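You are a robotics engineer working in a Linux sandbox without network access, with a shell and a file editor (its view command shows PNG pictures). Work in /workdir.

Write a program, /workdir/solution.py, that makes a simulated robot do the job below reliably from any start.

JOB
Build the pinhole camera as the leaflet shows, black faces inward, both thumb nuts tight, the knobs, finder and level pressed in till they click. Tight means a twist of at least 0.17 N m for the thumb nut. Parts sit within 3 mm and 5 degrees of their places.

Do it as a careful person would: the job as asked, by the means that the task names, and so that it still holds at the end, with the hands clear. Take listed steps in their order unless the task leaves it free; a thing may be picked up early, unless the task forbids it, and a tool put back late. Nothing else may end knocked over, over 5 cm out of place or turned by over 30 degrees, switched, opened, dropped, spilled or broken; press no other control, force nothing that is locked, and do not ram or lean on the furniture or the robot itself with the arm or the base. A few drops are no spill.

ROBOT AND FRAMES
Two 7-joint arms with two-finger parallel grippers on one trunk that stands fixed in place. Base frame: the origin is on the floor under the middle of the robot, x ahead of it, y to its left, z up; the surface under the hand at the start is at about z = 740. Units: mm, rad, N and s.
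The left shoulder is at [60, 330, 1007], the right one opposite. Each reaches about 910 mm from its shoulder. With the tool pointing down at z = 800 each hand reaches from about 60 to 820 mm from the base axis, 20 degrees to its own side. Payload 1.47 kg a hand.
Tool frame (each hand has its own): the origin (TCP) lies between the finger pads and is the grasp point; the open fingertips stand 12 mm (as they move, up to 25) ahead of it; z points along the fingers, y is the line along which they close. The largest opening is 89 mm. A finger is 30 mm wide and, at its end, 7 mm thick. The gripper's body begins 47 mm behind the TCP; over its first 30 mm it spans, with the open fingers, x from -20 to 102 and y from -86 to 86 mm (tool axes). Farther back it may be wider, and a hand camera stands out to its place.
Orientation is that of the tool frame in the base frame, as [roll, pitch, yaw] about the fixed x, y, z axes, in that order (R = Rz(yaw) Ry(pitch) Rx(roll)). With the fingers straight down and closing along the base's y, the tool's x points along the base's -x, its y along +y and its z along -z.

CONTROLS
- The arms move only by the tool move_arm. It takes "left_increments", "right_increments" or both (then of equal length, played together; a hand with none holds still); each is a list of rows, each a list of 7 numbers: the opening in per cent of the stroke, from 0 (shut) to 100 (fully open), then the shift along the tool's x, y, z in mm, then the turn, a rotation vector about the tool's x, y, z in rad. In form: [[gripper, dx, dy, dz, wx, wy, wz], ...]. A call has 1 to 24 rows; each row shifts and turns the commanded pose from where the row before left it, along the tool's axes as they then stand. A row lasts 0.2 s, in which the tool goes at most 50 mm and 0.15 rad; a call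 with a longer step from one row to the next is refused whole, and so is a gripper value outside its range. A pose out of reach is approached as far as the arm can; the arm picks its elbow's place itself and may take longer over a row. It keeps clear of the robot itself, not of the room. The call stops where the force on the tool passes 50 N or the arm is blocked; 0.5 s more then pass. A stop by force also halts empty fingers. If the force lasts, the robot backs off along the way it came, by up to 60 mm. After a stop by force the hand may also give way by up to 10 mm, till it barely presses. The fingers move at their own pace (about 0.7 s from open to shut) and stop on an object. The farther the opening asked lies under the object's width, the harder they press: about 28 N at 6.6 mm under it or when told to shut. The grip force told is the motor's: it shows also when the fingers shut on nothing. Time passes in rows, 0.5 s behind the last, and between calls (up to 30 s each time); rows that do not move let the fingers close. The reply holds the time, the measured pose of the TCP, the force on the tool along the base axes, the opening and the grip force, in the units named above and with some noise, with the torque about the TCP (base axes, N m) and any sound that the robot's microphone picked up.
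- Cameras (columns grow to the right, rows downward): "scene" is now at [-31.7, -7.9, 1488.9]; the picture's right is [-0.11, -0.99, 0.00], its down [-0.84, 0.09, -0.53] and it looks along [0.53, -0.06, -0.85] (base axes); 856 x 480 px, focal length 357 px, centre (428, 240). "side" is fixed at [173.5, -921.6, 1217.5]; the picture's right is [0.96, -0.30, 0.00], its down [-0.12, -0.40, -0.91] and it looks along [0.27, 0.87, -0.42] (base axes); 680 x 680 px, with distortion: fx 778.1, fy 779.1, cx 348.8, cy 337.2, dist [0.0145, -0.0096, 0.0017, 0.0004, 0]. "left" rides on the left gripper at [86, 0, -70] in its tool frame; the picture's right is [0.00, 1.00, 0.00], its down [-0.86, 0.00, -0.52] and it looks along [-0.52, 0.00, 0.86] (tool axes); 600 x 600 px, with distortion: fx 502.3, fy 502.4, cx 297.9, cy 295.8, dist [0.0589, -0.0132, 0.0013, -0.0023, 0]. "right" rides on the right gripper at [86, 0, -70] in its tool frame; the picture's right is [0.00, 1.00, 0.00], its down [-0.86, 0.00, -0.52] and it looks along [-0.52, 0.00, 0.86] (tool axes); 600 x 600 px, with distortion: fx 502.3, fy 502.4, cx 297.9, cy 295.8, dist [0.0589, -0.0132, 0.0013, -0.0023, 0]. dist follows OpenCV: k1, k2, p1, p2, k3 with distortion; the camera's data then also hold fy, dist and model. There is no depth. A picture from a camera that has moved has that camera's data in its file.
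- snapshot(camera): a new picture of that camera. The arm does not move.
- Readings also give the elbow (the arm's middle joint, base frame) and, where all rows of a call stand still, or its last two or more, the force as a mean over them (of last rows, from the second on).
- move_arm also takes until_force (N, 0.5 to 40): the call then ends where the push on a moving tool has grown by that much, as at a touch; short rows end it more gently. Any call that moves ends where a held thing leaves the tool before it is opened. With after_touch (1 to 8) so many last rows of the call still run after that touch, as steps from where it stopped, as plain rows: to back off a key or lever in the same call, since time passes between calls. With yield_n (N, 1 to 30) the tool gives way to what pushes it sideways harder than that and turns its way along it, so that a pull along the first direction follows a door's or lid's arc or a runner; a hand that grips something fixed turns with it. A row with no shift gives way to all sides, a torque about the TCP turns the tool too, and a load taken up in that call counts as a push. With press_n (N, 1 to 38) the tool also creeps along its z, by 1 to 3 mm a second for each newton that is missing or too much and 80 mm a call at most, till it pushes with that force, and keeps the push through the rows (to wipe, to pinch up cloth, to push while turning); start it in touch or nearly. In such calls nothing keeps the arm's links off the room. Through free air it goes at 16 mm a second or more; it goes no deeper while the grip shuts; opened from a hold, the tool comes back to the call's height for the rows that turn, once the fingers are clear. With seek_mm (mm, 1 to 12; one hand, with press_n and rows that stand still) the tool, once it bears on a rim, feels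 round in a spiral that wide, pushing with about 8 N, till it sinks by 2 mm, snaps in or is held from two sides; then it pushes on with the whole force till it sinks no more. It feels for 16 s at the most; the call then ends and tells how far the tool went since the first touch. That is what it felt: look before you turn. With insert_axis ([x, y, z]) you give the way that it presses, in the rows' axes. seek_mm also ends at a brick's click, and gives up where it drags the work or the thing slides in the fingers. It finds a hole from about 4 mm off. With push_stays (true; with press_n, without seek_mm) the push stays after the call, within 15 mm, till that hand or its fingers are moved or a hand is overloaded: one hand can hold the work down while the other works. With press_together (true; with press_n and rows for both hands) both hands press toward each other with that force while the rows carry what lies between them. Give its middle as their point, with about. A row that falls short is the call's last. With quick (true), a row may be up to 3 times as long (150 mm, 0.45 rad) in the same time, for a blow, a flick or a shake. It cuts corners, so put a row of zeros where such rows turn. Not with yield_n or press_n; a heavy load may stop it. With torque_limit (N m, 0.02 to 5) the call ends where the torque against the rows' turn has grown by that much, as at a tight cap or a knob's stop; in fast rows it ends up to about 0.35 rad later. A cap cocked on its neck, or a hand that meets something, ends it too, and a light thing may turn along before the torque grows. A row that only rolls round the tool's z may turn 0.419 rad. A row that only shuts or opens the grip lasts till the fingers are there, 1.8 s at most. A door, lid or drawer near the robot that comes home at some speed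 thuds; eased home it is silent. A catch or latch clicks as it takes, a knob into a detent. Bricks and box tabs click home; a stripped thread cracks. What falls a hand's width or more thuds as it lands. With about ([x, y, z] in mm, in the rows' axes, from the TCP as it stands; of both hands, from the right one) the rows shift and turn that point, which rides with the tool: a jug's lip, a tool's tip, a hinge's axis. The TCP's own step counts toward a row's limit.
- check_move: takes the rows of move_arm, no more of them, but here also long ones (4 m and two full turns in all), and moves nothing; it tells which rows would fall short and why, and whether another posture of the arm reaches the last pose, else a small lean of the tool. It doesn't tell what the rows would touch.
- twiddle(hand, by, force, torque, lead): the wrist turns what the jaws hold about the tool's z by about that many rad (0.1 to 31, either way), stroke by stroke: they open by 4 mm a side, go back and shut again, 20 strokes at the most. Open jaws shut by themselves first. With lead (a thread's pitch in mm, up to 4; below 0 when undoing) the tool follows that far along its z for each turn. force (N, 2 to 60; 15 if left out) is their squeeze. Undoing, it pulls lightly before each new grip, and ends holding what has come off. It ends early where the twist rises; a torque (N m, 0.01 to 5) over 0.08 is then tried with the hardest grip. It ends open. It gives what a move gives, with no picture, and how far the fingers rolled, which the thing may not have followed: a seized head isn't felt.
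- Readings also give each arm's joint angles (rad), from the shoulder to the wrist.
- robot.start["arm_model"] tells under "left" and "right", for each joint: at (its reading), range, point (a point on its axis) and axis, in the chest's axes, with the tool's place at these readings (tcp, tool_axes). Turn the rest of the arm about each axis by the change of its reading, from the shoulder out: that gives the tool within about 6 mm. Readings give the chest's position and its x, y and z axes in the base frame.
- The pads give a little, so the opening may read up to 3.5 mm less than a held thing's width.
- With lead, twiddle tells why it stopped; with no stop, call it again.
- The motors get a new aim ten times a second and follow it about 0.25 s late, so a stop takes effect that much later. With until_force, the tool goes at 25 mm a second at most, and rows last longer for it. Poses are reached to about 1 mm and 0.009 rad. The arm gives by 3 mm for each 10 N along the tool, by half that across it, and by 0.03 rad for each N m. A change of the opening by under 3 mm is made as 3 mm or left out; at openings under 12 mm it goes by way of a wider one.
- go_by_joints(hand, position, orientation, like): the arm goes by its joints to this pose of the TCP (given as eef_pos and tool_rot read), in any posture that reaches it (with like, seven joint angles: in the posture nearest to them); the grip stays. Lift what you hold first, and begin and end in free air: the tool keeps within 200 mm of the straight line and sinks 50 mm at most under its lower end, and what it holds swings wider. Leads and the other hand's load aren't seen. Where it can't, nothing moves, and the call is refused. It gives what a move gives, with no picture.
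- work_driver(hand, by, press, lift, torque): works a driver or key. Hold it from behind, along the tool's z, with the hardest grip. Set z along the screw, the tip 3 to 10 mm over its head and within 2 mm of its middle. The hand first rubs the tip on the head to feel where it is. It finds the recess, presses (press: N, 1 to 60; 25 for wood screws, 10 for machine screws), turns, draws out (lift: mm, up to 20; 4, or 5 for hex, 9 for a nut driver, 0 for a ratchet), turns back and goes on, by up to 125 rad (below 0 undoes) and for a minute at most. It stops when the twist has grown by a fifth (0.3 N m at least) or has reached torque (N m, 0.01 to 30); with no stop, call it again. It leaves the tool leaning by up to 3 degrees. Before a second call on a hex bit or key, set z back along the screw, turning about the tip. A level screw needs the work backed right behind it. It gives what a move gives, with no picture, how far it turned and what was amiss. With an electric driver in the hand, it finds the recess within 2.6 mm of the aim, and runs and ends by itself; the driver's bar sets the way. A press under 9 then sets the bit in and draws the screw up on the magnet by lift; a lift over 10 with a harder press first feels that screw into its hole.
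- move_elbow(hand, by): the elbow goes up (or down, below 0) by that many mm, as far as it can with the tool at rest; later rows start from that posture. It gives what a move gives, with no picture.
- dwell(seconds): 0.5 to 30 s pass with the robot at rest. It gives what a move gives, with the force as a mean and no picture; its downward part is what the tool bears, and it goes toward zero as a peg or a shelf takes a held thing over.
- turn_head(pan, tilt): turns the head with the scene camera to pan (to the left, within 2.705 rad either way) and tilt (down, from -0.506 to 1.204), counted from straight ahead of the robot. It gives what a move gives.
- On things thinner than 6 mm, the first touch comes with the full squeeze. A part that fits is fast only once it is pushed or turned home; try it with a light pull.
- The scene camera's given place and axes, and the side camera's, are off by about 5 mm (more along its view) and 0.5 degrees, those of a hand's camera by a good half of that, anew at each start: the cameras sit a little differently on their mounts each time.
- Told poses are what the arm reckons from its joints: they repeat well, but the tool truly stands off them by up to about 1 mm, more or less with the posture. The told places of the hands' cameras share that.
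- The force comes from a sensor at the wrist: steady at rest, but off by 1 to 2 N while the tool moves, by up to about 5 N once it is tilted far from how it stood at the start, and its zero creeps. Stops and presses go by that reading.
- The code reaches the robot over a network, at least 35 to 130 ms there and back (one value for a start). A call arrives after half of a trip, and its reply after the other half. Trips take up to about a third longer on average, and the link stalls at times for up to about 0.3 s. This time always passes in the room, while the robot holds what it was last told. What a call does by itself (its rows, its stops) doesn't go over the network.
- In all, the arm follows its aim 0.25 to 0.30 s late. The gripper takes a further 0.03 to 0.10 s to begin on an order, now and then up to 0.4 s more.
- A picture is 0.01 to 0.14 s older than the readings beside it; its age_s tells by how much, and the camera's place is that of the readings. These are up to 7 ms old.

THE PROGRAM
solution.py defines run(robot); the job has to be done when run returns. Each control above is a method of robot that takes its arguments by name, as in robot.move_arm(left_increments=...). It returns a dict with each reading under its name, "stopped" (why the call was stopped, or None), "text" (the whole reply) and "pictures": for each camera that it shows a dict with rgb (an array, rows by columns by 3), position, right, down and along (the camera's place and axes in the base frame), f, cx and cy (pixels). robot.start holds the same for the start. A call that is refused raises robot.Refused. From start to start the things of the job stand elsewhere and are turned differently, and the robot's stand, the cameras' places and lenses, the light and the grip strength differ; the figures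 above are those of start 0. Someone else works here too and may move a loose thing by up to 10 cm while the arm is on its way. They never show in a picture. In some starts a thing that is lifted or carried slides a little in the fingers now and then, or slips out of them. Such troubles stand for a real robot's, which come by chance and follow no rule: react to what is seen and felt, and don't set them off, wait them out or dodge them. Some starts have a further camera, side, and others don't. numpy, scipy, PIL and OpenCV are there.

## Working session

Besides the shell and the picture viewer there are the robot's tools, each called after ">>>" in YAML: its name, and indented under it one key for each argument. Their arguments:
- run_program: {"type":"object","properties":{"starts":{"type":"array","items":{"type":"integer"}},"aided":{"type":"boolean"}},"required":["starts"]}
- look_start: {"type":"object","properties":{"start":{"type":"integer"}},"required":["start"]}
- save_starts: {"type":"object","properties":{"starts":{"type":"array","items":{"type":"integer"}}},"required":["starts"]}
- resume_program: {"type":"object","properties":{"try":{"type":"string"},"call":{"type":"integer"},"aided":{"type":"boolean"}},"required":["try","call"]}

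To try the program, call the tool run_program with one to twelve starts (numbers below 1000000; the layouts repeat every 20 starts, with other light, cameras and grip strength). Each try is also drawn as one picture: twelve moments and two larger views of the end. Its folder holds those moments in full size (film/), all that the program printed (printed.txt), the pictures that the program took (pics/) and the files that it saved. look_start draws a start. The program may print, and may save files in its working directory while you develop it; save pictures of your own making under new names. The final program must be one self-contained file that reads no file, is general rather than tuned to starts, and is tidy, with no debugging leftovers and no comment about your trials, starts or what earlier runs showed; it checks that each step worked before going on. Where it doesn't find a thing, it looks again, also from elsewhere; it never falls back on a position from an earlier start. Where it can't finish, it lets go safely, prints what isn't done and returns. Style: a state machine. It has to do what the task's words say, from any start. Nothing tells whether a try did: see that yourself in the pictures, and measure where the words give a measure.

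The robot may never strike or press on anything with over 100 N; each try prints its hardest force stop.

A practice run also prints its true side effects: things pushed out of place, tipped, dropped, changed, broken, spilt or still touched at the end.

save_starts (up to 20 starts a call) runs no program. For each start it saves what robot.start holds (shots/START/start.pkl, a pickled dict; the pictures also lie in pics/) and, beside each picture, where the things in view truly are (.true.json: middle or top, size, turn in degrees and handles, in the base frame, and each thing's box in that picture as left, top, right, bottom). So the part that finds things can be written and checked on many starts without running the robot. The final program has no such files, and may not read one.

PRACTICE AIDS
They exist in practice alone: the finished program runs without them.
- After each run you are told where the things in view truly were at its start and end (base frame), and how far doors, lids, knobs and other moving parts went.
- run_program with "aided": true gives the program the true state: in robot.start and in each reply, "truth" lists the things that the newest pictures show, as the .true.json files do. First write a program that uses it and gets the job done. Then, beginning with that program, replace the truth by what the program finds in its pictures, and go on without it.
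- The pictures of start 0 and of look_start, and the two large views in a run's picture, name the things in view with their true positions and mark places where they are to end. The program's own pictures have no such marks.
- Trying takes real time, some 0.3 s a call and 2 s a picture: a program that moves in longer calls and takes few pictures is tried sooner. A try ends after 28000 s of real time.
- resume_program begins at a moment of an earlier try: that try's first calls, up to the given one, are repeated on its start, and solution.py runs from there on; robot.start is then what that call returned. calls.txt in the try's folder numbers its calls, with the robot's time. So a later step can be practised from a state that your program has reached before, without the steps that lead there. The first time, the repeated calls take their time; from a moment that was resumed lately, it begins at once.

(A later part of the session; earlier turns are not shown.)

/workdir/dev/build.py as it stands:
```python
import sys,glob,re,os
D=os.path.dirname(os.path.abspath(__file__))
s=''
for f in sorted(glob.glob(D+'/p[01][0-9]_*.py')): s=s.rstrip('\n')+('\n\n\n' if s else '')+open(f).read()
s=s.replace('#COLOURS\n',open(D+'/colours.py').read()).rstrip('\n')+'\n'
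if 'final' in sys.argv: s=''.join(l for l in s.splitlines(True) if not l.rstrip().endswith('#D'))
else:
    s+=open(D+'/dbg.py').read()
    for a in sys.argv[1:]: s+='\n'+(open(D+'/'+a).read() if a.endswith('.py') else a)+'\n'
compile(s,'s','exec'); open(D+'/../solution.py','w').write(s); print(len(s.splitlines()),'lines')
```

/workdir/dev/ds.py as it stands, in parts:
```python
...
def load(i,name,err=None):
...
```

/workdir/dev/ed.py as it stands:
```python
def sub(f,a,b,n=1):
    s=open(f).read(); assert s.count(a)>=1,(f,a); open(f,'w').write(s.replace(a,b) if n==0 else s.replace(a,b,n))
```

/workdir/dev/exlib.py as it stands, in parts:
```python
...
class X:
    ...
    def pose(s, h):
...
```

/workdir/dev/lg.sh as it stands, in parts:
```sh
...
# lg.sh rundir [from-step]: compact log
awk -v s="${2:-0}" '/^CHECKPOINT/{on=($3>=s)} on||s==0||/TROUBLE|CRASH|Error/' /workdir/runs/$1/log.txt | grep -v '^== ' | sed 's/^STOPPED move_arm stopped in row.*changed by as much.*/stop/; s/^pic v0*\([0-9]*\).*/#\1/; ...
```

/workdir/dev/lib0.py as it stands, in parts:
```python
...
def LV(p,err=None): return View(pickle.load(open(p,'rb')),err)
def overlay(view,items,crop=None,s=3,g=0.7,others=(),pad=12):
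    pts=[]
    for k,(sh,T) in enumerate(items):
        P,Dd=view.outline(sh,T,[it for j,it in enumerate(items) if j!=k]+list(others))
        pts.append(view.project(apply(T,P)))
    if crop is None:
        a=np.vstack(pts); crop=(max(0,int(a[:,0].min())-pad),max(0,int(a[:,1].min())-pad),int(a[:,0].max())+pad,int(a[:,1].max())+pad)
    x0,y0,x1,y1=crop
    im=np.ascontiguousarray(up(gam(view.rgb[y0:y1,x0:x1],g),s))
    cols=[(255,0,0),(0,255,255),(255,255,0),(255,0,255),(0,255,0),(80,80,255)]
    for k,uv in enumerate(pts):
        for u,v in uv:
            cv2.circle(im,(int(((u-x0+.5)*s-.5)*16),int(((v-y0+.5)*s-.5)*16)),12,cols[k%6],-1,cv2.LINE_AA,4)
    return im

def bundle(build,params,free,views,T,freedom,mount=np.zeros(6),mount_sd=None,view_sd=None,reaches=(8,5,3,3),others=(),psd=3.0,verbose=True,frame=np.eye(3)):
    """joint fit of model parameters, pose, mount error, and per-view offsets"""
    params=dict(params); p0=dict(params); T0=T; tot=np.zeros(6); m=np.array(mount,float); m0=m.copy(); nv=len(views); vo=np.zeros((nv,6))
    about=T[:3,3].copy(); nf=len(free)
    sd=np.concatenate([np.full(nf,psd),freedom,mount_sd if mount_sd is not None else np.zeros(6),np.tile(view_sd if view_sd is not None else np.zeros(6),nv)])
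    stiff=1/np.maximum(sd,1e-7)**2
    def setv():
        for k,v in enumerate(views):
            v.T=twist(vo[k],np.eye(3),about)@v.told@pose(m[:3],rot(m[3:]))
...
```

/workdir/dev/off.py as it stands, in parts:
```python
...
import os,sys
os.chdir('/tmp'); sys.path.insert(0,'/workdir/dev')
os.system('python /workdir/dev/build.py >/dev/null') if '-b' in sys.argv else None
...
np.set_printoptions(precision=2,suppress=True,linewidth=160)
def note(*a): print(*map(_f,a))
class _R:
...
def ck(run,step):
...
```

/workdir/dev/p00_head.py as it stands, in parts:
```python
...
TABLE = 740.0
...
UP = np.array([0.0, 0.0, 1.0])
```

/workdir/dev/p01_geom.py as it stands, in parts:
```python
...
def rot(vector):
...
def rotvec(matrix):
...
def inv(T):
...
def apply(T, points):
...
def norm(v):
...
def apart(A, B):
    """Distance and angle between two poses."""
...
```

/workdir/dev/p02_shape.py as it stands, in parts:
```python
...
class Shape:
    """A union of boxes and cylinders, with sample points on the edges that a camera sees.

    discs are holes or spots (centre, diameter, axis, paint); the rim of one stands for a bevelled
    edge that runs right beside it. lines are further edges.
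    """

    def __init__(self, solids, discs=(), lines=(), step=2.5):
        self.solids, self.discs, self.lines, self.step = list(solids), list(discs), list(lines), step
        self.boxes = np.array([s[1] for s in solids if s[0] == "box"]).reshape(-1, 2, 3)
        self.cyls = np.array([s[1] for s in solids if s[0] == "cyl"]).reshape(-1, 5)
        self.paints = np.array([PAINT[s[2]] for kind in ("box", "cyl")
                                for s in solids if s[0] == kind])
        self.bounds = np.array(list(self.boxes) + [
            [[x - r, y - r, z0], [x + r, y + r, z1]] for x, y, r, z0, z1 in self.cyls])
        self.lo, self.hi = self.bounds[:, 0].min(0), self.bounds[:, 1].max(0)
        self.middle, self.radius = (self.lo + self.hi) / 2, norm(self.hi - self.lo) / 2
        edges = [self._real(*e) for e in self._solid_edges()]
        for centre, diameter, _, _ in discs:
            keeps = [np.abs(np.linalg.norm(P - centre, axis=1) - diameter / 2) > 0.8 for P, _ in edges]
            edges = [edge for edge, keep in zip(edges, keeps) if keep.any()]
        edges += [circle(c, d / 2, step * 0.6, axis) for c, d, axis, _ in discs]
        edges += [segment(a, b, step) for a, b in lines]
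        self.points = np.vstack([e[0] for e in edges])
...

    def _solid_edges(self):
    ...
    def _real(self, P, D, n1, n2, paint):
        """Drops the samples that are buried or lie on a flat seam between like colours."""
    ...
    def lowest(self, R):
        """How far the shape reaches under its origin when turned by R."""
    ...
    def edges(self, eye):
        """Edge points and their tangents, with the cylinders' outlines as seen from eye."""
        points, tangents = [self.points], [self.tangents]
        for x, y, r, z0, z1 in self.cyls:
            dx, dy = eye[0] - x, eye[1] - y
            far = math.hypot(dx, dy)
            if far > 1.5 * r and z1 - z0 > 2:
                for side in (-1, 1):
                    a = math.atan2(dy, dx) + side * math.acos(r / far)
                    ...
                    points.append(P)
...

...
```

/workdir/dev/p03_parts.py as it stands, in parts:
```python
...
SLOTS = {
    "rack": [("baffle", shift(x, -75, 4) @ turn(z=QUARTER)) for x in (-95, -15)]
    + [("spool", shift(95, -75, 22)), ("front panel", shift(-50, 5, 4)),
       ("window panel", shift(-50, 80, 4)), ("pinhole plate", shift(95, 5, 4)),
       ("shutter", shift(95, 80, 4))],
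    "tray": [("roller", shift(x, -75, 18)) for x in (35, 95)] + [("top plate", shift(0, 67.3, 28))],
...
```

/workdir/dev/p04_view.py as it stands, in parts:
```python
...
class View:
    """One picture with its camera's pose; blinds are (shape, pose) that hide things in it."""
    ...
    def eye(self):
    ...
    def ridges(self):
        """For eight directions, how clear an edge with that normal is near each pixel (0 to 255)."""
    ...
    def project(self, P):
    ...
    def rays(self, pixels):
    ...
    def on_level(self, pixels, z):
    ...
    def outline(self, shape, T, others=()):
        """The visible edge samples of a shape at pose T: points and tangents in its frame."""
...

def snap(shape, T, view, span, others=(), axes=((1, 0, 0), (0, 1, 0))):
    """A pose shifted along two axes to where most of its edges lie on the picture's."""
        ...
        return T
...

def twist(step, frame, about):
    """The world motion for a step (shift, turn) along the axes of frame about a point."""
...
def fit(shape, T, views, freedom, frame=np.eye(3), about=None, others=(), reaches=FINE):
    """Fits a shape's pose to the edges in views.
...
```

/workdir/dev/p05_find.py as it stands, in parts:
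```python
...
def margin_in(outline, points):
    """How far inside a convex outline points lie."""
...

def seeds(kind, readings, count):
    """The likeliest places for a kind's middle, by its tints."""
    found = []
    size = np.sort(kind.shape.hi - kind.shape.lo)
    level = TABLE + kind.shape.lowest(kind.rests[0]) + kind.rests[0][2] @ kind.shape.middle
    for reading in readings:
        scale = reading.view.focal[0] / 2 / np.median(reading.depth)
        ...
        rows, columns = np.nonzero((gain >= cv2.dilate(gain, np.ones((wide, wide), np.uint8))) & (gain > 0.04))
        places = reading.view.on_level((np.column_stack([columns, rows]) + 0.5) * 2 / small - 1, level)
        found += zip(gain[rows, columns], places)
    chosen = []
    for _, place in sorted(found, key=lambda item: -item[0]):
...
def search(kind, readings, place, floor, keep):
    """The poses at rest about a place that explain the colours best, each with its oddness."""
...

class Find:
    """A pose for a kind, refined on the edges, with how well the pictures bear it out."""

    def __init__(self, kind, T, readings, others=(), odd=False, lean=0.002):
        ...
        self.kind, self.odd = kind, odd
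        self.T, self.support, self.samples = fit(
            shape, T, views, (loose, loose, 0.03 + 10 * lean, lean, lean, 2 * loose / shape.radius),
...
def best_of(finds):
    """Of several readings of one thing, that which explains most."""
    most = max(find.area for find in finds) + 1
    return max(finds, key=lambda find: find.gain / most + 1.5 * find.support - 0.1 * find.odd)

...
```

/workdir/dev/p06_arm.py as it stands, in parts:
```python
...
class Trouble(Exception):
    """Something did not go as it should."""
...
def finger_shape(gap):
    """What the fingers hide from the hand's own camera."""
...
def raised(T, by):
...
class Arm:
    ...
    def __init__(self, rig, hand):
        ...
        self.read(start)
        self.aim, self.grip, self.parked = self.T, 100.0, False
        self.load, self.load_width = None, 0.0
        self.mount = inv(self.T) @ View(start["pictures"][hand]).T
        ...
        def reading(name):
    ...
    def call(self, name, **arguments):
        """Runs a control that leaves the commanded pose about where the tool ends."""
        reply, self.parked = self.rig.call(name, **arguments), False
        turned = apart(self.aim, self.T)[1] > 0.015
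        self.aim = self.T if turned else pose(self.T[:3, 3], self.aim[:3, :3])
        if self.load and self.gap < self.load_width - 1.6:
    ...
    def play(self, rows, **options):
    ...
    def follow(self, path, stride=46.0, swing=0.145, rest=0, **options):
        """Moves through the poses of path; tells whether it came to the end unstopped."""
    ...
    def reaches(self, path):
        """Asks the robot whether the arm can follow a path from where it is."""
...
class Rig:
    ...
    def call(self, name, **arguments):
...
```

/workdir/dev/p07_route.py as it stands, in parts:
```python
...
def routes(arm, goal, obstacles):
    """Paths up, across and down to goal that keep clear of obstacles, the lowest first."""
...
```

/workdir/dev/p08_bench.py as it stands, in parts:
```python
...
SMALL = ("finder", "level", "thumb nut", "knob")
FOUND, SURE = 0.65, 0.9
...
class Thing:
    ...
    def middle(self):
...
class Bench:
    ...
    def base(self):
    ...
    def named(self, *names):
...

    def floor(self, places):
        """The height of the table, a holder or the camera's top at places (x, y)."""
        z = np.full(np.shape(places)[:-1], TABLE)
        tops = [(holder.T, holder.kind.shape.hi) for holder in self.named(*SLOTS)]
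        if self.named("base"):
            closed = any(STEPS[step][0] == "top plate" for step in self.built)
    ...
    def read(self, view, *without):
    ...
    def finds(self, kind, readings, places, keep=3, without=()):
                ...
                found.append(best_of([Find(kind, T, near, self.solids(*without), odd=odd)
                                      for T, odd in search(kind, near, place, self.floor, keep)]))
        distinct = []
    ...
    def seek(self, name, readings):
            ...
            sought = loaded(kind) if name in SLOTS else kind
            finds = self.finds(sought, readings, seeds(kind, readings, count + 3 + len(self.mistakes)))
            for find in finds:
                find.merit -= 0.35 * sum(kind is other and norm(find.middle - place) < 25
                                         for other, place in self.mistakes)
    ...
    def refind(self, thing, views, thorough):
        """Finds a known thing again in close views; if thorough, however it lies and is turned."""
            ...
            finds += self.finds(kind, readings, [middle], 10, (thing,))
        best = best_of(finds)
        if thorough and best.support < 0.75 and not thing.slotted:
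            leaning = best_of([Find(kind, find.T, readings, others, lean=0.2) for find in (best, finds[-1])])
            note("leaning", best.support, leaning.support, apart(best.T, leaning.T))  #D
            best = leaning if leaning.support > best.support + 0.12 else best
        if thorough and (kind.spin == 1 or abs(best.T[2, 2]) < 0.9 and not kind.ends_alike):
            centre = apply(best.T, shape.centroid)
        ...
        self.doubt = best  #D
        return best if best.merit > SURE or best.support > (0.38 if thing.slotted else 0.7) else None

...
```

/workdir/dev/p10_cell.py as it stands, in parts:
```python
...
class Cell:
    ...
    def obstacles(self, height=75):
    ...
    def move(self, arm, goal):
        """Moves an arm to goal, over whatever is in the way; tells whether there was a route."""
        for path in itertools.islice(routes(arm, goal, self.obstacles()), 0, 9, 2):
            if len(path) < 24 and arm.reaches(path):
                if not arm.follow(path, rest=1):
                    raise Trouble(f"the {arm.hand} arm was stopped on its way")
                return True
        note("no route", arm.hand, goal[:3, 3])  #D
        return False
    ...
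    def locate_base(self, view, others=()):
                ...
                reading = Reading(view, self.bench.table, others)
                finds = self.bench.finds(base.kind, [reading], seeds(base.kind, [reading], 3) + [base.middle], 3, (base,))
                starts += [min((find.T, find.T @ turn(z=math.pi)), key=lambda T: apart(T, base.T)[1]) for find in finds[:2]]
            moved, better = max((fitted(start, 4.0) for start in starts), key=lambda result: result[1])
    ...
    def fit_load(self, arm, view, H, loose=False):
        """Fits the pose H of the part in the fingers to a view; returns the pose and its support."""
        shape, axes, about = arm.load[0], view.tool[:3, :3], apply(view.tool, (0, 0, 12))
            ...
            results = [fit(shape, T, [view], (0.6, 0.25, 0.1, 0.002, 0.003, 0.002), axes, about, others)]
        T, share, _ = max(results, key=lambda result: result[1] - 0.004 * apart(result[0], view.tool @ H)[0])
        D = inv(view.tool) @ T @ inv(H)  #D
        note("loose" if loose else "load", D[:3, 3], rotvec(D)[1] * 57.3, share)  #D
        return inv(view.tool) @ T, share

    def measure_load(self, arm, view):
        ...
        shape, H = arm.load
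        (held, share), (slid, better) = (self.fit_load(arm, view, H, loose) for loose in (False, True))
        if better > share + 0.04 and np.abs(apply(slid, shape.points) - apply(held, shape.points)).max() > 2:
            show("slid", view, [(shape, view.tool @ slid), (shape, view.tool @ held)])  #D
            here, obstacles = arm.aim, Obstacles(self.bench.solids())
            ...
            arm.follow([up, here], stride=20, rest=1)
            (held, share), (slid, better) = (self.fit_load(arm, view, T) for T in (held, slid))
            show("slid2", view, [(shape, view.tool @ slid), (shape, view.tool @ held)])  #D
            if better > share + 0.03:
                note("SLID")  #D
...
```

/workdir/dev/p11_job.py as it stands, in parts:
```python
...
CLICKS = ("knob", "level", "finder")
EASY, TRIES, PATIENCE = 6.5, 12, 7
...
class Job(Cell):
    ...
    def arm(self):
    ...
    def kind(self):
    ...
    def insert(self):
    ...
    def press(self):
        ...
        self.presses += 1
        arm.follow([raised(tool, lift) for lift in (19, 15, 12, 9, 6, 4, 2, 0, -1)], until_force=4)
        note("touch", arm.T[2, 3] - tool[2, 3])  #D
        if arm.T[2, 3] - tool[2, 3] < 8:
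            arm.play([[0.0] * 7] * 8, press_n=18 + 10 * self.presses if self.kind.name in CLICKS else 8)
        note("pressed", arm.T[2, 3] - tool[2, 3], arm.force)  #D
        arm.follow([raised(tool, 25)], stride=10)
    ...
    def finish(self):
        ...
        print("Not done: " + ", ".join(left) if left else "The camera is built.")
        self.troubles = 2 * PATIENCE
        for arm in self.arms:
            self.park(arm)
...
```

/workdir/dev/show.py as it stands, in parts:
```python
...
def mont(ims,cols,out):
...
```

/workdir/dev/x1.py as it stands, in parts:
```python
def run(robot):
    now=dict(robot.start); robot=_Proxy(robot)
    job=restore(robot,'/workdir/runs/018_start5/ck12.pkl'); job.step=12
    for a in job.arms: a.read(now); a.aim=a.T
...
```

View /workdir/v/a.png

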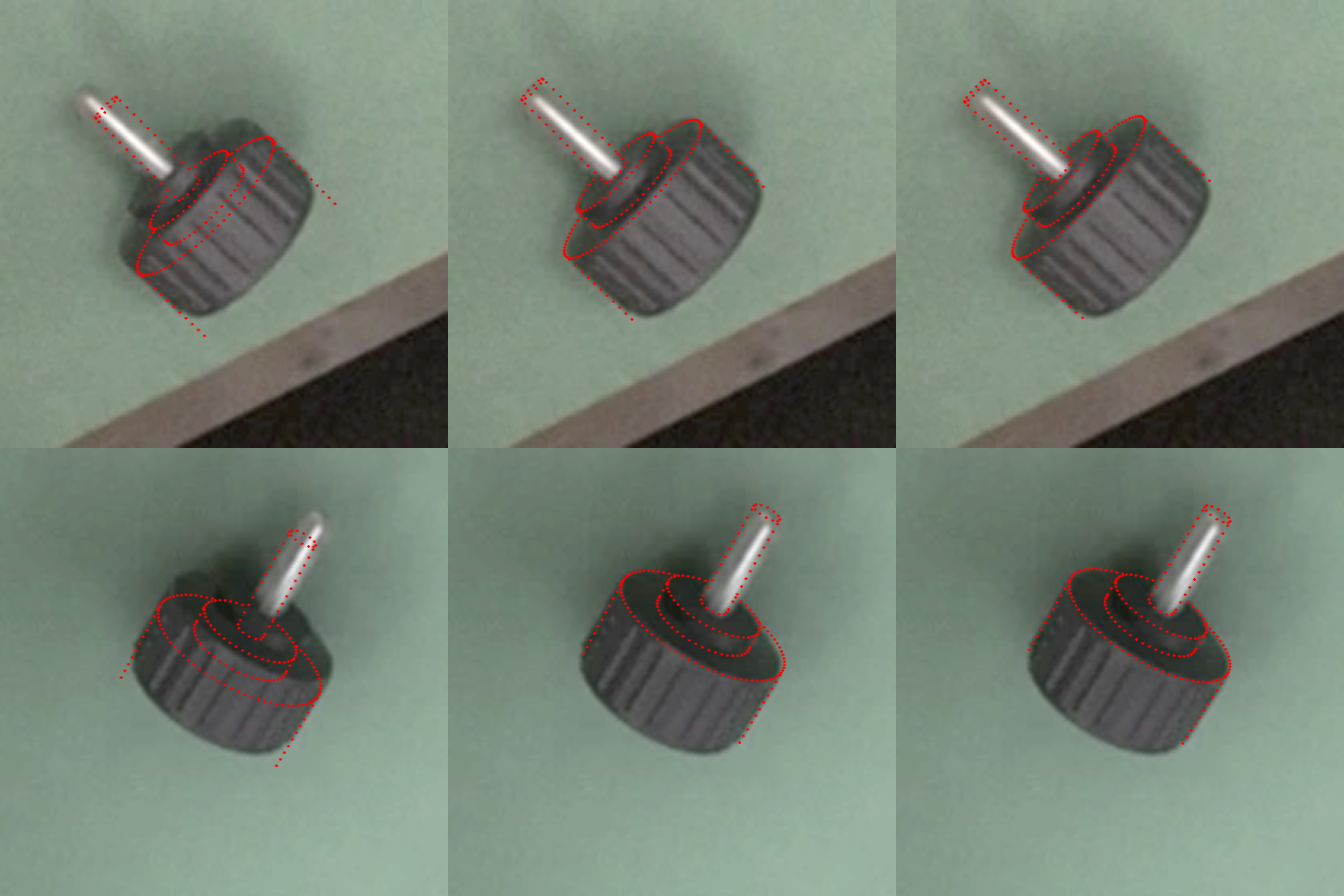

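```bash
cd /workdir/dev; export OMP_NUM_THREADS=1; python - <<'E'
from ed import sub
sub('p02_shape.py','''    edge that runs right beside it. lines are further edges.''','''    edge that runs right beside it, unless that is seen from behind. lines are further edges.''')
sub('p02_shape.py','''        edges = [self._real(*e) for e in self._solid_edges()]
        for centre, diameter, _, _ in discs:
            keeps = [np.abs(np.linalg.norm(P - centre, axis=1) - diameter / 2) > 0.8 for P, _ in edges]
            edges = [edge for edge, keep in zip(edges, keeps) if keep.any()]
''','''        edges, self.bevels = [], []
        for P, D in (self._real(*edge) for edge in self._solid_edges()):
            if len(P):
                beside = (np.abs(np.linalg.norm(P - c, axis=1) - d / 2).max() < 0.8 for c, d, _, _ in discs)
                (self.bevels if any(beside) else edges).append((P, D))
''')
sub('p02_shape.py','''        points, tangents = [self.points], [self.tangents]
        for x, y, r''','''        points, tangents = [self.points], [self.tangents]
        for P, D in self.bevels:
            if (eye[2] - P[0, 2]) * (P[0, 2] - self.middle[2]) < 0:
                points.append(P)
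                tangents.append(D)
        for x, y, r''')
sub('p05_find.py','self.T, self.support, self.samples = fit(','self.T, self.support, self.evidence = fit(')
sub('p05_find.py','''    most = max(find.area for find in finds) + 1
    return max(finds, key=lambda find: find.gain / most + 1.5 * find.support - 0.1 * find.odd)''','''    area, evidence = max(find.area for find in finds) + 1, max(max(find.evidence for find in finds), 5)
    return max(finds, key=lambda find: find.gain / area + find.support + 0.25 * find.evidence / evidence
               - 0.1 * find.odd)''')
sub('p10_cell.py','''        T, share, _ = max(results, key=lambda result: result[1] - 0.004 * apart(result[0], view.tool @ H)[0])
''','''        T, share, evidence = max(results, key=lambda result: result[2] - 0.25 * apart(result[0], view.tool @ H)[0])
''')
sub('p10_cell.py','''rotvec(D)[1] * 57.3, share)  #D
        return inv(view.tool) @ T, share''','''rotvec(D)[1] * 57.3, share, evidence)  #D
        return inv(view.tool) @ T, evidence''')
sub('p10_cell.py','returns the pose and its support."""','returns the pose and its evidence."""')
E
cat > /tmp/reg.py <<'E'
import sys; sys.path.insert(0,'/workdir/dev')
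from off import *
from show import *
import glob
exec(open('/workdir/dev/lib0.py').read().split("def overlay")[1].split("def bundle")[0].join(["def overlay",""]))
def gv(p):
    d,items=pickle.load(open(p,'rb')); d.pop('_tones',0)
    v=View.__new__(View); v.__dict__.update(d); v.rgb=cv2.imdecode(d['rgb'],1)[...,::-1].copy(); v.blinds=[(finger_shape(round(d['gap'])),v.tool)]
    return v,[(Shape(*a),T) for a,T in items]
_note=note
def note(*a): pass
ims=[]
for run in sys.argv[2:]:
    step=None; last=None
    for l in open(f'/workdir/runs/{run}/log.txt'):
        if l.startswith('CHECKPOINT'): step=int(l.split()[2])
        if l.startswith('inspect'): name=l[8:].split(' moved')[0].split(' NOT')[0]; line=l
        if l.startswith('pic') and 'inspect' in l and (sys.argv[1]=='all' or name in sys.argv[1]):
            v,it=gv(f'/workdir/runs/{run}/{l.split()[1]}.pkl')
            j=ck(run,step) if step is not None else ck('018_start5',14); b=j.bench; mid=apply(it[0][1],it[0][0].middle)
            ths=b.named(name)
            if not ths: continue
            th=min(ths,key=lambda t:norm(t.middle-mid))
            if norm(th.middle-mid)>25: th.T=it[0][1]
            t=time.time(); b.refind(th,[v],True); f=b.doubt
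            P=f.kind.shape.points; a=apply(f.T,P); o=apply(it[0][1],P); d=cKDTree(o).query(a)[0].max()
            print(len(ims),run,l.split()[1],name,'d %.1f zz %.2f merit %.2f pur %.2f sup %.2f ev %.0f t %.1f'%(d,f.T[2,2],f.merit,f.purity,f.support,f.evidence,time.time()-t),'| was',line.split('zz')[1].strip()[:26])
            u=v.project(f.middle).astype(int); r=int(1.3*f.kind.shape.radius*502/norm(f.middle-v.eye)); x0,y0=np.clip(u-r,0,600-2*r)
            im=overlay(v,[(f.kind.shape,f.T)],(x0,y0,x0+2*r,y0+2*r),240/(2*r)); cv2.putText(im,str(len(ims)),(2,14),0,.5,(255,255,0)); ims.append(im)
mont(ims,6,'/workdir/v/a.png')
E
python build.py; python /tmp/reg.py "knob level finder" 017_start3 020_start5 021_start5 022_start5
```

```text
2490 lines
leaning 0.60 0.64 (0.57 0.03)
0 017_start3 v065_inspect knob d 0.5 zz -1.00 merit 1.51 pur 0.91 sup 0.60 ev 15 t 0.5 | was -1.00 merit 1.48 0.87 0.60
leaning 0.47 0.52 (2.55 0.08)
told apart (-0.61 12.42)
1 020_start5 v001_inspect knob d 2.5 zz 0.00 merit 1.49 pur 0.94 sup 0.55 ev 10 t 0.5 | was -0.02 merit 1.51 0.94 0.57
leaning 0.60 0.61 (0.49 0.07)
2 020_start5 v008_inspect knob d 0.7 zz -0.03 merit 1.54 pur 0.94 sup 0.60 ev 13 t 0.4 | was -0.03 merit 1.56 0.95 0.61
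leaning 0.56 0.58 (1.40 0.01)
3 020_start5 v011_inspect knob d 0.1 zz -0.02 merit 1.51 pur 0.94 sup 0.56 ev 11 t 0.5 | was -0.02 merit 1.52 0.94 0.57
leaning 0.60 0.61 (1.78 0.01)
4 020_start5 v014_inspect knob d 0.0 zz -0.02 merit 1.53 pur 0.93 sup 0.60 ev 12 t 0.4 | was -0.02 merit 1.54 0.93 0.61
leaning 0.60 0.60 (0.75 0.02)
5 020_start5 v017_inspect knob d 0.4 zz -1.00 merit 1.48 pur 0.88 sup 0.60 ev 15 t 0.4 | was -1.00 merit 1.45 0.84 0.61
leaning 0.52 0.59 (0.39 0.07)
6 020_start5 v020_inspect knob d 10.5 zz -1.00 merit 1.45 pur 0.93 sup 0.52 ev 10 t 0.3 | was 0.49 merit 1.07 0.70 0.37 
leaning 0.65 0.67 (0.32 0.06)
7 020_start5 v029_inspect knob d 0.5 zz -1.00 merit 1.40 pur 0.74 sup 0.65 ev 16 t 0.4 | was -1.00 merit 1.35 0.72 0.63
leaning 0.71 0.71 (0.13 0.01)
8 020_start5 v034_inspect knob d 0.7 zz -0.00 merit 1.52 pur 0.81 sup 0.71 ev 13 t 0.4 | was -0.01 merit 1.50 0.83 0.67
leaning 0.43 0.43 (0.07 0.01)
told apart (3.05 -4.04)
9 020_start5 v043_inspect knob d 0.3 zz 0.49 merit 1.15 pur 0.72 sup 0.43 ev 4 t 0.4 | was 0.49 merit 1.09 0.70 0.39 
leaning 0.66 0.60 (0.63 0.07)
10 020_start5 v045_inspect knob d 0.4 zz 0.83 merit 1.31 pur 0.65 sup 0.66 ev 10 t 0.4 | was 0.83 merit 1.27 0.65 0.61 
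leaning 0.41 0.46 (2.27 0.15)
told apart (10.93 -3.26)
11 020_start5 v047_inspect knob d 13.0 zz 0.50 merit 1.10 pur 0.69 sup 0.41 ev 4 t 0.6 | was 0.91 merit 1.42 0.74 0.68 
leaning 0.51 0.50 (3.09 0.04)
told apart (-0.61 14.70)
12 021_start5 v001_inspect knob d 2.2 zz 0.00 merit 1.52 pur 0.95 sup 0.57 ev 10 t 0.5 | was -0.01 merit 1.52 0.95 0.58
leaning 0.48 0.60 (1.59 0.25)
13 021_start5 v002_inspect knob d 11.6 zz 0.51 merit 1.40 pur 0.80 sup 0.60 ev 9 t 0.5 | was -0.02 merit 1.53 0.93 0.60
leaning 0.73 0.74 (1.40 0.04)
14 021_start5 v009_inspect knob d 0.7 zz 0.00 merit 1.68 pur 0.95 sup 0.73 ev 15 t 0.8 | was -0.00 merit 1.66 0.93 0.73
leaning 0.66 0.60 (0.51 0.07)
15 021_start5 v018_inspect level d 0.5 zz 1.00 merit 1.22 pur 0.56 sup 0.66 ev 13 t 0.5 | was 1.00 merit 1.00 0.39 0.61 
leaning 0.61 0.67 (2.31 0.22)
16 021_start5 v019_inspect level d 0.6 zz 1.00 merit 1.16 pur 0.59 sup 0.61 ev 10 t 0.5 | was 1.00 merit 0.66 0.21 0.46 
leaning 0.63 0.64 (0.32 0.10)
17 021_start5 v021_inspect level d 0.6 zz 1.00 merit 1.21 pur 0.59 sup 0.63 ev 12 t 0.6 | was 1.00 merit 1.08 0.48 0.60 
18 021_start5 v022_inspect level d 1.5 zz 1.00 merit 1.38 pur 0.68 sup 0.79 ev 17 t 0.5 | was 1.00 merit 0.78 0.35 0.44 
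leaning 0.58 0.64 (0.45 0.11)
19 021_start5 v024_inspect level d 0.6 zz 1.00 merit 1.20 pur 0.62 sup 0.58 ev 11 t 0.6 | was 1.00 merit 1.05 0.46 0.59 
leaning 0.71 0.70 (0.50 0.02)
20 021_start5 v025_inspect level d 1.2 zz 1.00 merit 1.29 pur 0.66 sup 0.71 ev 15 t 0.5 | was 1.00 merit 0.78 0.33 0.45 
leaning 0.49 0.56 (0.14 0.02)
21 021_start5 v043_inspect level d 10.0 zz -0.01 merit 0.61 pur 0.25 sup 0.49 ev 0 t 0.5 | was -0.01 merit -0.00 -0.00 0.
leaning 0.38 0.29 (0.95 0.20)
told apart (0.00 -1.50)
22 021_start5 v044_inspect level d 8.2 zz -0.00 merit 0.76 pur 0.41 sup 0.38 ev 0 t 0.3 | was -0.01 merit 0.39 0.40 0.00
leaning 0.53 0.57 (1.73 0.03)
23 022_start5 v001_inspect knob d 15.2 zz 0.50 merit 1.42 pur 0.89 sup 0.53 ev 8 t 0.5 | was 0.00 merit 1.37 0.86 0.50 
leaning 0.49 0.57 (0.56 0.20)
told apart (15.54 14.20)
24 022_start5 v002_inspect knob d 10.6 zz 0.50 merit 1.28 pur 0.79 sup 0.49 ev 6 t 0.5 | was 0.50 merit 1.24 0.80 0.44 
leaning 0.53 0.54 (1.50 0.01)
told apart (12.17 -6.22)
25 022_start5 v012_inspect knob d 21.5 zz -0.03 merit 1.47 pur 0.94 sup 0.53 ev 11 t 0.5 | was -0.03 merit 1.26 0.84 0.41
leaning 0.66 0.66 (0.87 0.01)
26 022_start5 v013_inspect knob d 0.3 zz 0.00 merit 1.61 pur 0.95 sup 0.66 ev 12 t 0.5 | was -0.00 merit 1.52 0.95 0.58
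leaning 0.61 0.64 (0.31 0.49)
27 022_start5 v018_inspect level d 0.5 zz 1.00 merit 1.03 pur 0.51 sup 0.61 ev 11 t 0.5 | was 1.00 merit 1.20 0.55 0.66 
leaning 0.62 0.55 (3.18 0.15)
28 022_start5 v019_inspect level d 0.9 zz 1.00 merit 1.25 pur 0.62 sup 0.62 ev 10 t 0.5 | was 1.00 merit 1.19 0.62 0.57 
told apart (3.20 -2.36)
29 022_start5 v024_inspect finder d 0.2 zz 0.00 merit 1.69 pur 0.92 sup 0.78 ev 33 t 0.5 | was 0.00 merit 1.70 0.93 0.77 
leaning 0.71 0.71 (0.34 0.01)
30 022_start5 v025_inspect finder d 0.2 zz 0.00 merit 1.65 pur 0.94 sup 0.71 ev 27 t 0.5 | was -0.00 merit 1.68 0.94 0.73
leaning 0.56 0.57 (0.21 0.02)
told apart (3.64 -0.85)
31 022_start5 v028_inspect finder d 0.5 zz -0.00 merit 1.38 pur 0.82 sup 0.56 ev 16 t 0.5 | was -0.00 merit 1.40 0.84 0.56
leaning 0.68 0.73 (1.51 0.02)
32 022_start5 v029_inspect finder d 0.2 zz 0.00 merit 1.46 pur 0.77 sup 0.68 ev 27 t 0.5 | was 0.00 merit 1.44 0.81 0.63 
leaning 0.16 0.21 (1.06 0.13)
33 022_start5 v040_inspect finder d 12.5 zz 0.00 merit 0.73 pur 0.57 sup 0.16 ev -6 t 0.4 | was -0.00 merit 0.80 0.66 0.14
leaning 0.22 0.30 (6.56 0.17)
34 022_start5 v041_inspect finder d 0.3 zz -0.00 merit 0.87 pur 0.65 sup 0.22 ev -6 t 0.4 | was 0.00 merit 1.10 0.94 0.16 
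leaning 0.24 0.29 (0.48 0.06)
told apart (0.02 -3.27)
35 022_start5 v043_inspect finder d 0.7 zz 0.00 merit 0.24 pur 0.00 sup 0.24 ev -2 t 0.4 | was 0.00 merit 0.24 0.00 0.24 
leaning 0.27 0.28 (1.60 0.02)
36 022_start5 v044_inspect finder d 0.5 zz 0.00 merit 1.26 pur 0.98 sup 0.27 ev -2 t 0.5 | was 0.00 merit 1.00 0.81 0.19 
leaning 0.22 0.27 (1.50 0.07)
told apart (-13.45 -16.33)
37 022_start5 v046_inspect finder d 1.7 zz -0.00 merit 0.14 pur 0.00 sup 0.22 ev -3 t 0.5 | was 0.00 merit 0.11 0.00 0.20 
leaning 0.25 0.26 (0.18 0.03)
38 022_start5 v047_inspect finder d 4.9 zz 0.00 merit 1.23 pur 0.98 sup 0.25 ev -4 t 0.5 | was 0.00 merit 0.17 0.00 0.17 
leaning 0.00 0.00 (0.00 0.00)
39 022_start5 v051_inspect finder d 13.1 zz 1.00 merit -0.98 pur -0.98 sup 0.00 ev 0 t 0.5 | was 1.00 merit -0.71 -0.98 0.2
leaning 0.23 0.32 (1.25 0.12)
told apart (-23.41 -5.06)
40 022_start5 v052_inspect finder d 90.2 zz 0.00 merit 1.13 pur 0.78 sup 0.34 ev 4 t 0.5 | was 1.00 merit -0.74 -0.97 0.2
41 022_start5 v054_inspect finder d 0.2 zz 0.00 merit 1.62 pur 0.83 sup 0.78 ev 34 t 0.5 | was 0.00 merit 1.60 0.85 0.75 
```

View /workdir/v/a.png

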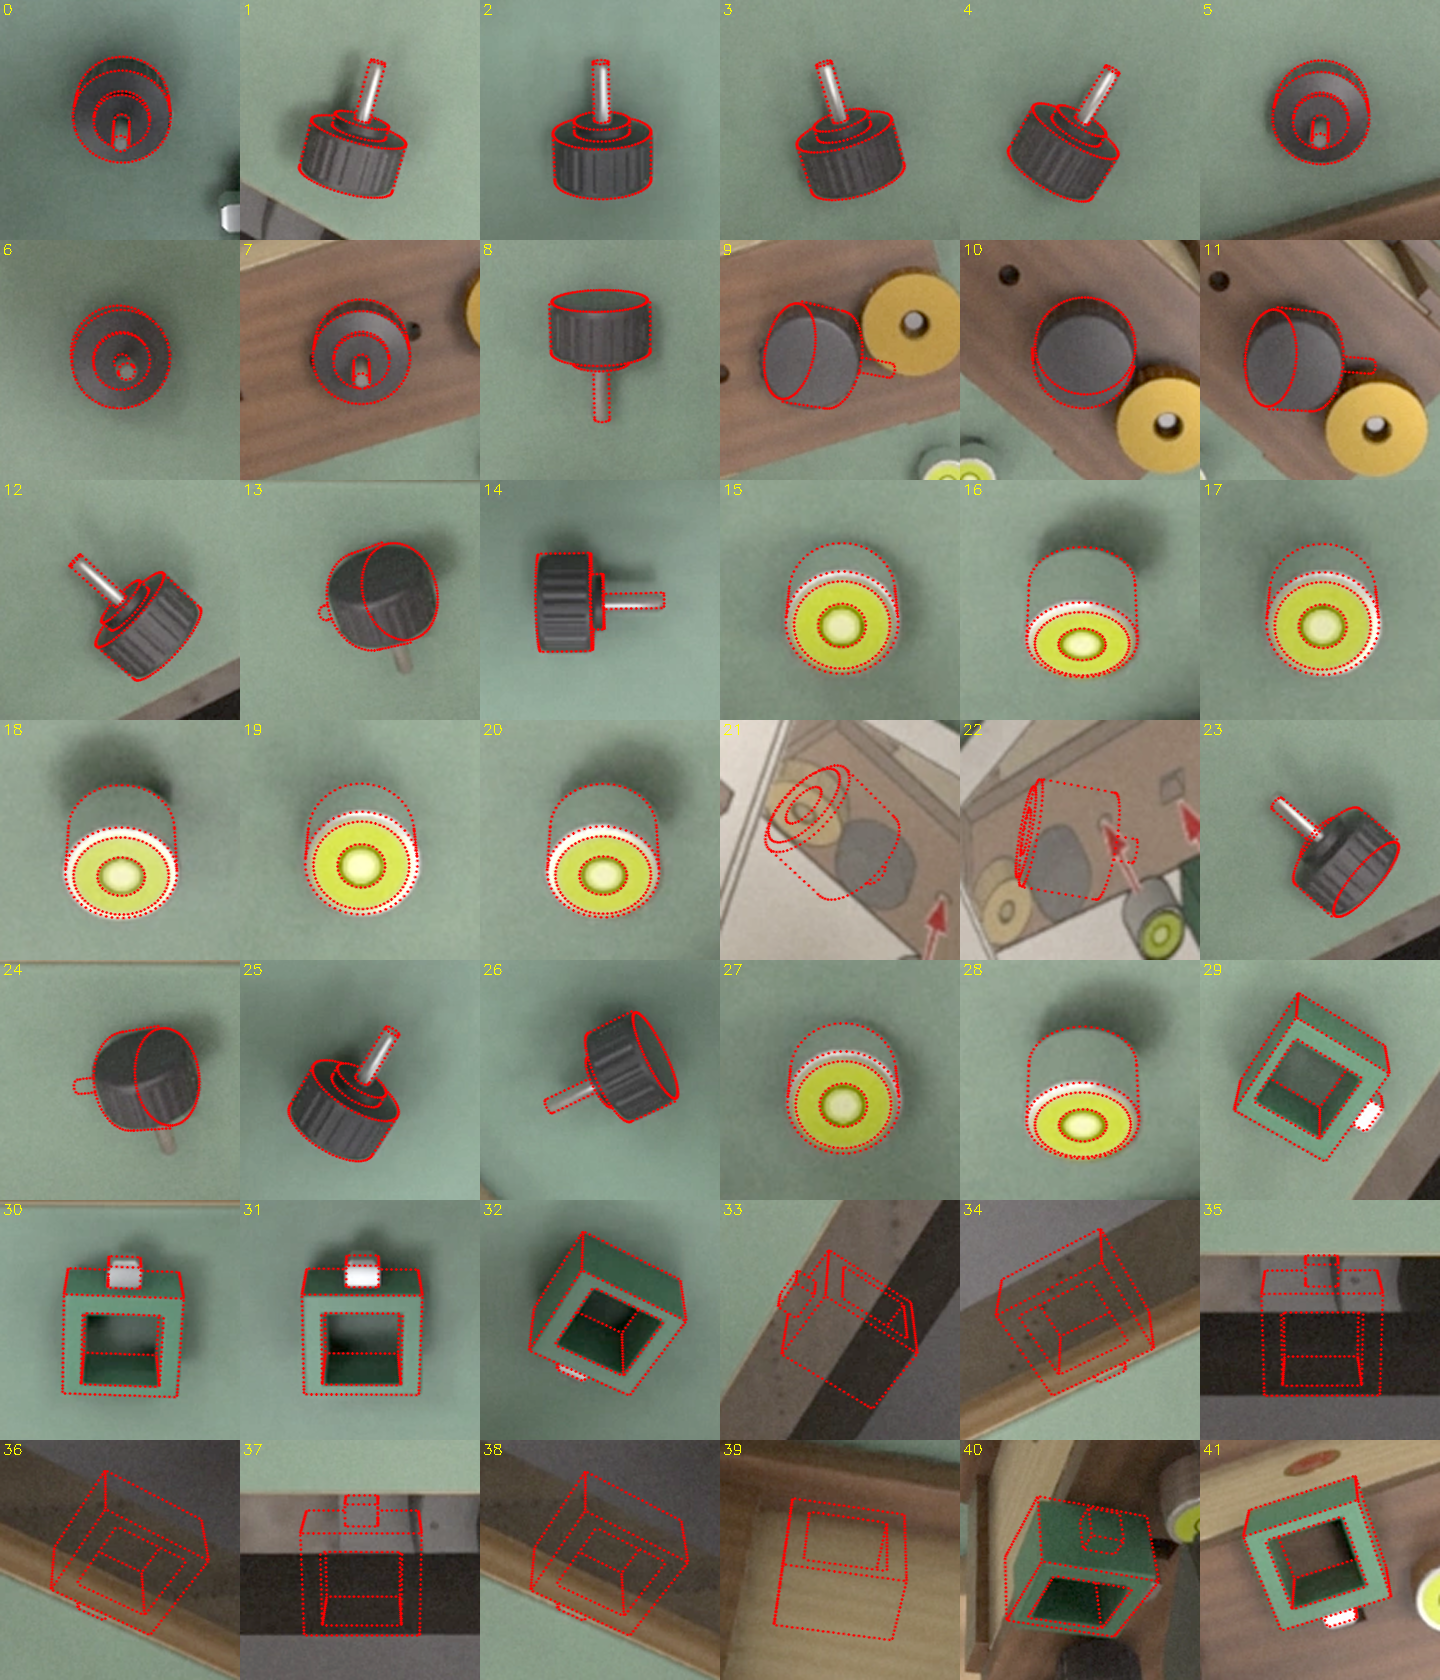

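```bash
cd /workdir/dev; export OMP_NUM_THREADS=1; python - <<'E'
from ed import sub
s=open('p04_view.py').read()
a=s.index('def snap('); b=s.index('def twist(')
s=s[:a]+'''def snapped(shape, T, view, span, others=(), axes=((1, 0, 0), (0, 1, 0)), count=33):
    """How well a pose's edges lie on the picture's at the best shift along two axes, and that pose."""
    P, D = view.outline(shape, T, others)
    if len(P) < 10:
        return 0.0, T
    few = slice(None, None, 1 + len(P) // 150)
    W = apply(T, P[few])
    normals = view.normals(W, D[few] @ T[:3, :3].T)[1]
    directions = np.rint(np.arctan2(normals[:, 1], normals[:, 0]) * 8 / math.pi).astype(int) % 8
    steps = np.linspace(-span, span, count)
    shifts = np.array(list(itertools.product(steps, steps))) @ np.asarray(axes, float)
    u, v = np.clip(np.rint(view.project(W + shifts[:, None])), 0, view.size - 1).astype(int).T
    scores = view.ridges[directions[:, None], v, u].mean(0) - 10 * (shifts ** 2).sum(1) / span ** 2
    return scores.max(), pose(shifts[scores.argmax()]) @ T


def snap(*arguments):
    return snapped(*arguments)[1]


'''+s[b:]
open('p04_view.py','w').write(s)
sub('p05_find.py','''class Find:
''','''def search_edges(kind, view, place, floor, others):
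    """The poses at rest, about the line of sight to a place, that lie best on the edges."""
    shape = kind.shape
    for number, rest in enumerate(kind.rests):
        centre = view.on_level(view.project(place), floor + shape.lowest(rest) + rest[2] @ shape.centroid)
        yaws = np.arange(1 if kind.spin == 0 and abs(rest[2, 2]) > 0.99 else 24) * math.pi / 12
        tried = [snapped(shape, pose(centre, rot(yaw * UP) @ rest) @ pose(-shape.centroid), view, 5, others, count=17)
                 for yaw in yaws]
        for _, T in sorted(tried, key=lambda item: -item[0])[:4]:
            yield T, number >= kind.usual


class Find:
''')
sub('p08_bench.py','''        best = best_of(finds)
        if thorough and best.support < 0.75''','''        best = best_of(finds)
        if thorough and kind.name in SMALL:
            centre = apply(best.T, shape.centroid)
            best = best_of([best] + [Find(kind, T, readings, others, odd)
                                     for T, odd in search_edges(kind, view, centre, self.floor(centre[:2]), near)])
        if thorough and best.support < 0.75''')
sub('p08_bench.py','''        return best if best.merit > SURE or best.support > (0.38 if thing.slotted else 0.7) else None''','''        sure = best.merit > SURE and best.evidence > 2 or best.support > (0.38 if thing.slotted else 0.7)
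        return best if sure else None''')
E
sed -i 's/^def note(\*a): pass/note=lambda *a: None/' /tmp/reg.py; sed -i 's/^def note(\*a): print/def note(*a): QUIET or print/; s/^os.chdir/QUIET="-q" in sys.argv; sys.argv=[a for a in sys.argv if a!="-q"]; os.chdir/' off.py
python build.py; python /tmp/reg.py -q "knob" 020_start5 021_start5 022_start5 | cut -c1-100
```

```text
2511 lines
0 020_start5 v001_inspect knob d 2.5 zz -0.00 merit 1.49 pur 0.94 sup 0.55 ev 10 t 0.6 | was -0.02 m
1 020_start5 v008_inspect knob d 0.7 zz -0.03 merit 1.54 pur 0.94 sup 0.60 ev 13 t 0.7 | was -0.03 m
2 020_start5 v011_inspect knob d 0.1 zz -0.02 merit 1.51 pur 0.94 sup 0.56 ev 11 t 0.8 | was -0.02 m
3 020_start5 v014_inspect knob d 0.0 zz -0.02 merit 1.53 pur 0.93 sup 0.60 ev 12 t 0.7 | was -0.02 m
4 020_start5 v017_inspect knob d 0.4 zz -1.00 merit 1.48 pur 0.88 sup 0.60 ev 15 t 0.7 | was -1.00 m
5 020_start5 v020_inspect knob d 10.6 zz -1.00 merit 1.50 pur 0.94 sup 0.56 ev 11 t 0.8 | was 0.49 m
6 020_start5 v029_inspect knob d 0.5 zz -1.00 merit 1.40 pur 0.74 sup 0.65 ev 16 t 0.9 | was -1.00 m
7 020_start5 v034_inspect knob d 0.7 zz -0.00 merit 1.52 pur 0.81 sup 0.71 ev 13 t 0.9 | was -0.01 m
8 020_start5 v043_inspect knob d 0.3 zz 0.49 merit 1.15 pur 0.72 sup 0.43 ev 4 t 0.9 | was 0.49 meri
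9 020_start5 v045_inspect knob d 0.4 zz 0.83 merit 1.31 pur 0.65 sup 0.66 ev 10 t 0.9 | was 0.83 mer
10 020_start5 v047_inspect knob d 13.0 zz 0.50 merit 1.09 pur 0.66 sup 0.44 ev 4 t 0.9 | was 0.91 me
11 021_start5 v001_inspect knob d 2.2 zz -0.00 merit 1.51 pur 0.95 sup 0.57 ev 10 t 0.8 | was -0.01 
12 021_start5 v002_inspect knob d 0.9 zz -0.00 merit 1.70 pur 0.93 sup 0.77 ev 15 t 0.8 | was -0.02 
13 021_start5 v009_inspect knob d 0.7 zz 0.00 merit 1.68 pur 0.95 sup 0.73 ev 15 t 1.0 | was -0.00 m
14 022_start5 v001_inspect knob d 20.9 zz -0.00 merit 1.52 pur 0.94 sup 0.58 ev 11 t 0.7 | was 0.00 
15 022_start5 v002_inspect knob d 11.8 zz -0.00 merit 1.67 pur 0.94 sup 0.74 ev 14 t 0.6 | was 0.50 
16 022_start5 v012_inspect knob d 21.5 zz -0.03 merit 1.47 pur 0.94 sup 0.53 ev 11 t 0.7 | was -0.03
17 022_start5 v013_inspect knob d 0.3 zz 0.00 merit 1.61 pur 0.95 sup 0.66 ev 12 t 0.7 | was -0.00 m
```

```bash
cd /workdir/dev; export OMP_NUM_THREADS=1; python - <<'E'
from ed import sub
# seeds on whatever lies behind
sub('p05_find.py','''def seeds(kind, readings, count):''','''def seeds(kind, readings, count, floor):''')
sub('p05_find.py','''    level = TABLE + kind.shape.lowest(kind.rests[0]) + kind.rests[0][2] @ kind.shape.middle
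''','''    height = kind.shape.lowest(kind.rests[0]) + kind.rests[0][2] @ kind.shape.middle
''')
sub('p05_find.py','''        places = reading.view.on_level((np.column_stack([columns, rows]) + 0.5) * 2 / small - 1, level)
        found += zip(gain[rows, columns], places)
''','''        pixels = (np.column_stack([columns, rows]) + 0.5) * 2 / small - 1
        cells = tuple(np.minimum(pixels, reading.view.size - 1).T[::-1].astype(int) // 2)
        behind = reading.view.eye + reading.rays[cells] * reading.depth[cells][:, None]
        under = np.minimum(floor(behind[:, :2]), behind[:, 2] + 8)
        found += zip(gain[rows, columns], reading.view.on_level(pixels, np.maximum(under, TABLE) + height))
''')
sub('p08_bench.py','''seeds(kind, readings, count + 3 + len(self.mistakes)))
            for find in finds:
''','''seeds(kind, readings, count + 3 + len(self.mistakes), self.floor))
            if kind.jaws:
                finds = [find for find in finds if find.evidence > 0 and margin_in(self.table, find.middle[:2]) > 3]
            for find in finds:
''')
sub('p10_cell.py','''                finds = self.bench.finds(base.kind, [reading], seeds(base.kind, [reading], 3) + [base.middle], 3, (base,))
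''','''                places = seeds(base.kind, [reading], 3, self.bench.floor) + [base.middle]
                finds = self.bench.finds(base.kind, [reading], places, 3, (base,))
''')
# floor for the base itself must not include the base
sub('p08_bench.py','''    def floor(self, places):
        """The height of the table, a holder or the camera's top at places (x, y)."""
        z = np.full(np.shape(places)[:-1], TABLE)
        tops = [(holder.T, holder.kind.shape.hi) for holder in self.named(*SLOTS)]
        if self.named("base"):''','''    def floor(self, places, without=()):
        """The height of the table, a holder or the camera's top at places (x, y)."""
        z = np.full(np.shape(places)[:-1], TABLE)
        tops = [(holder.T, holder.kind.shape.hi) for holder in self.named(*SLOTS) if holder not in without]
        if self.named("base") and self.base not in without:''')
sub('p08_bench.py','''        found = []
        for place in places:
            near = [r''','''        found, floor = [], functools.partial(self.floor, without=without)
        for place in places:
            near = [r''')
sub('p08_bench.py','search(kind, near, place, self.floor, keep)','search(kind, near, place, floor, keep)')
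# moves
sub('p06_arm.py','''        reply, self.parked = self.rig.call(name, **arguments), False
''','''        reply, self.parked = self.rig.call(name, **arguments), False
        self.stopped = reply["stopped"]
''')
sub('p06_arm.py','''        self.aim, self.grip, self.parked = self.T, 100.0, False
''','''        self.aim, self.grip, self.parked, self.stopped = self.T, 100.0, False, None
''')
sub('p10_cell.py','''        """Moves an arm to goal, over whatever is in the way; tells whether there was a route."""
        for path in itertools.islice(routes(arm, goal, self.obstacles()), 0, 9, 2):
            if len(path) < 24 and arm.reaches(path):
                if not arm.follow(path, rest=1):
                    raise Trouble(f"the {arm.hand} arm was stopped on its way")
                return True
''','''        """Moves an arm to goal, over whatever is in the way; tells whether it got there."""
        for _ in range(2):
            paths = itertools.islice(routes(arm, goal, self.obstacles()), 0, 9, 2)
            path = next((path for path in paths if len(path) < 24 and arm.reaches(path)), None)
            if path is None:
                break
            if arm.follow(path, rest=1):
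                return True
            note("SHORT", arm.hand, apart(arm.T, goal), arm.stopped, arm.q)  #D
            if arm.stopped and "force" in arm.stopped:
                raise Trouble(f"the {arm.hand} arm has met something")
''')
sub('p10_cell.py','''        (held, share), (slid, better) = (self.fit_load(arm, view, H, loose) for loose in (False, True))
        if better > share + 0.04 and np.abs(apply(slid, shape.points) - apply(held, shape.points)).max() > 2:
''','''        (held, evidence), (slid, better) = (self.fit_load(arm, view, H, loose) for loose in (False, True))
        margin = 0.5 + 0.05 * abs(evidence) + 0.25 * apart(held, slid)[0]
        if better > evidence + margin and np.abs(apply(slid, shape.points) - apply(held, shape.points)).max() <= 2:
            held = slid if better > evidence + 3 * margin else held
        elif better > evidence + margin:
''')
sub('p10_cell.py','''            (held, share), (slid, better) = (self.fit_load(arm, view, T) for T in (held, slid))''','''            (held, evidence), (slid, better) = (self.fit_load(arm, view, T) for T in (held, slid))''')
sub('p10_cell.py','if better > share + 0.03:','if better > evidence + 0.7 * margin:')
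# press
sub('p11_job.py','''        arm.follow([raised(tool, lift) for lift in (19, 15, 12, 9, 6, 4, 2, 0, -1)], until_force=4)
        note("touch", arm.T[2, 3] - tool[2, 3])  #D
        if arm.T[2, 3] - tool[2, 3] < 8:
            arm.play([[0.0] * 7] * 8, press_n=18 + 10 * self.presses if self.kind.name in CLICKS else 8)
''','''        arm.follow([raised(tool, lift) for lift in (19, 15, 12, 9, 6, 4, 2, 0, -2, -4)], until_force=4)
        note("touch", arm.T[2, 3] - tool[2, 3])  #D
        if arm.stopped and arm.T[2, 3] - tool[2, 3] < 8:
            arm.play([[0.0] * 7] * 8, press_n=23 + 5 * self.presses if self.kind.name in CLICKS else 8)
''')
sub('p11_job.py','''        self.troubles = 2 * PATIENCE
''','''        self.troubles = 2 * PATIENCE
''')
E
python build.py "RESUME='/workdir/runs/018_start5/ck14.pkl'"; grep -n "seeds(" *.py | grep -v "^p0\|^p1" | head
```

```text
2528 lines
g7.py:10:S=seeds(k,rs,6); print(S)
```

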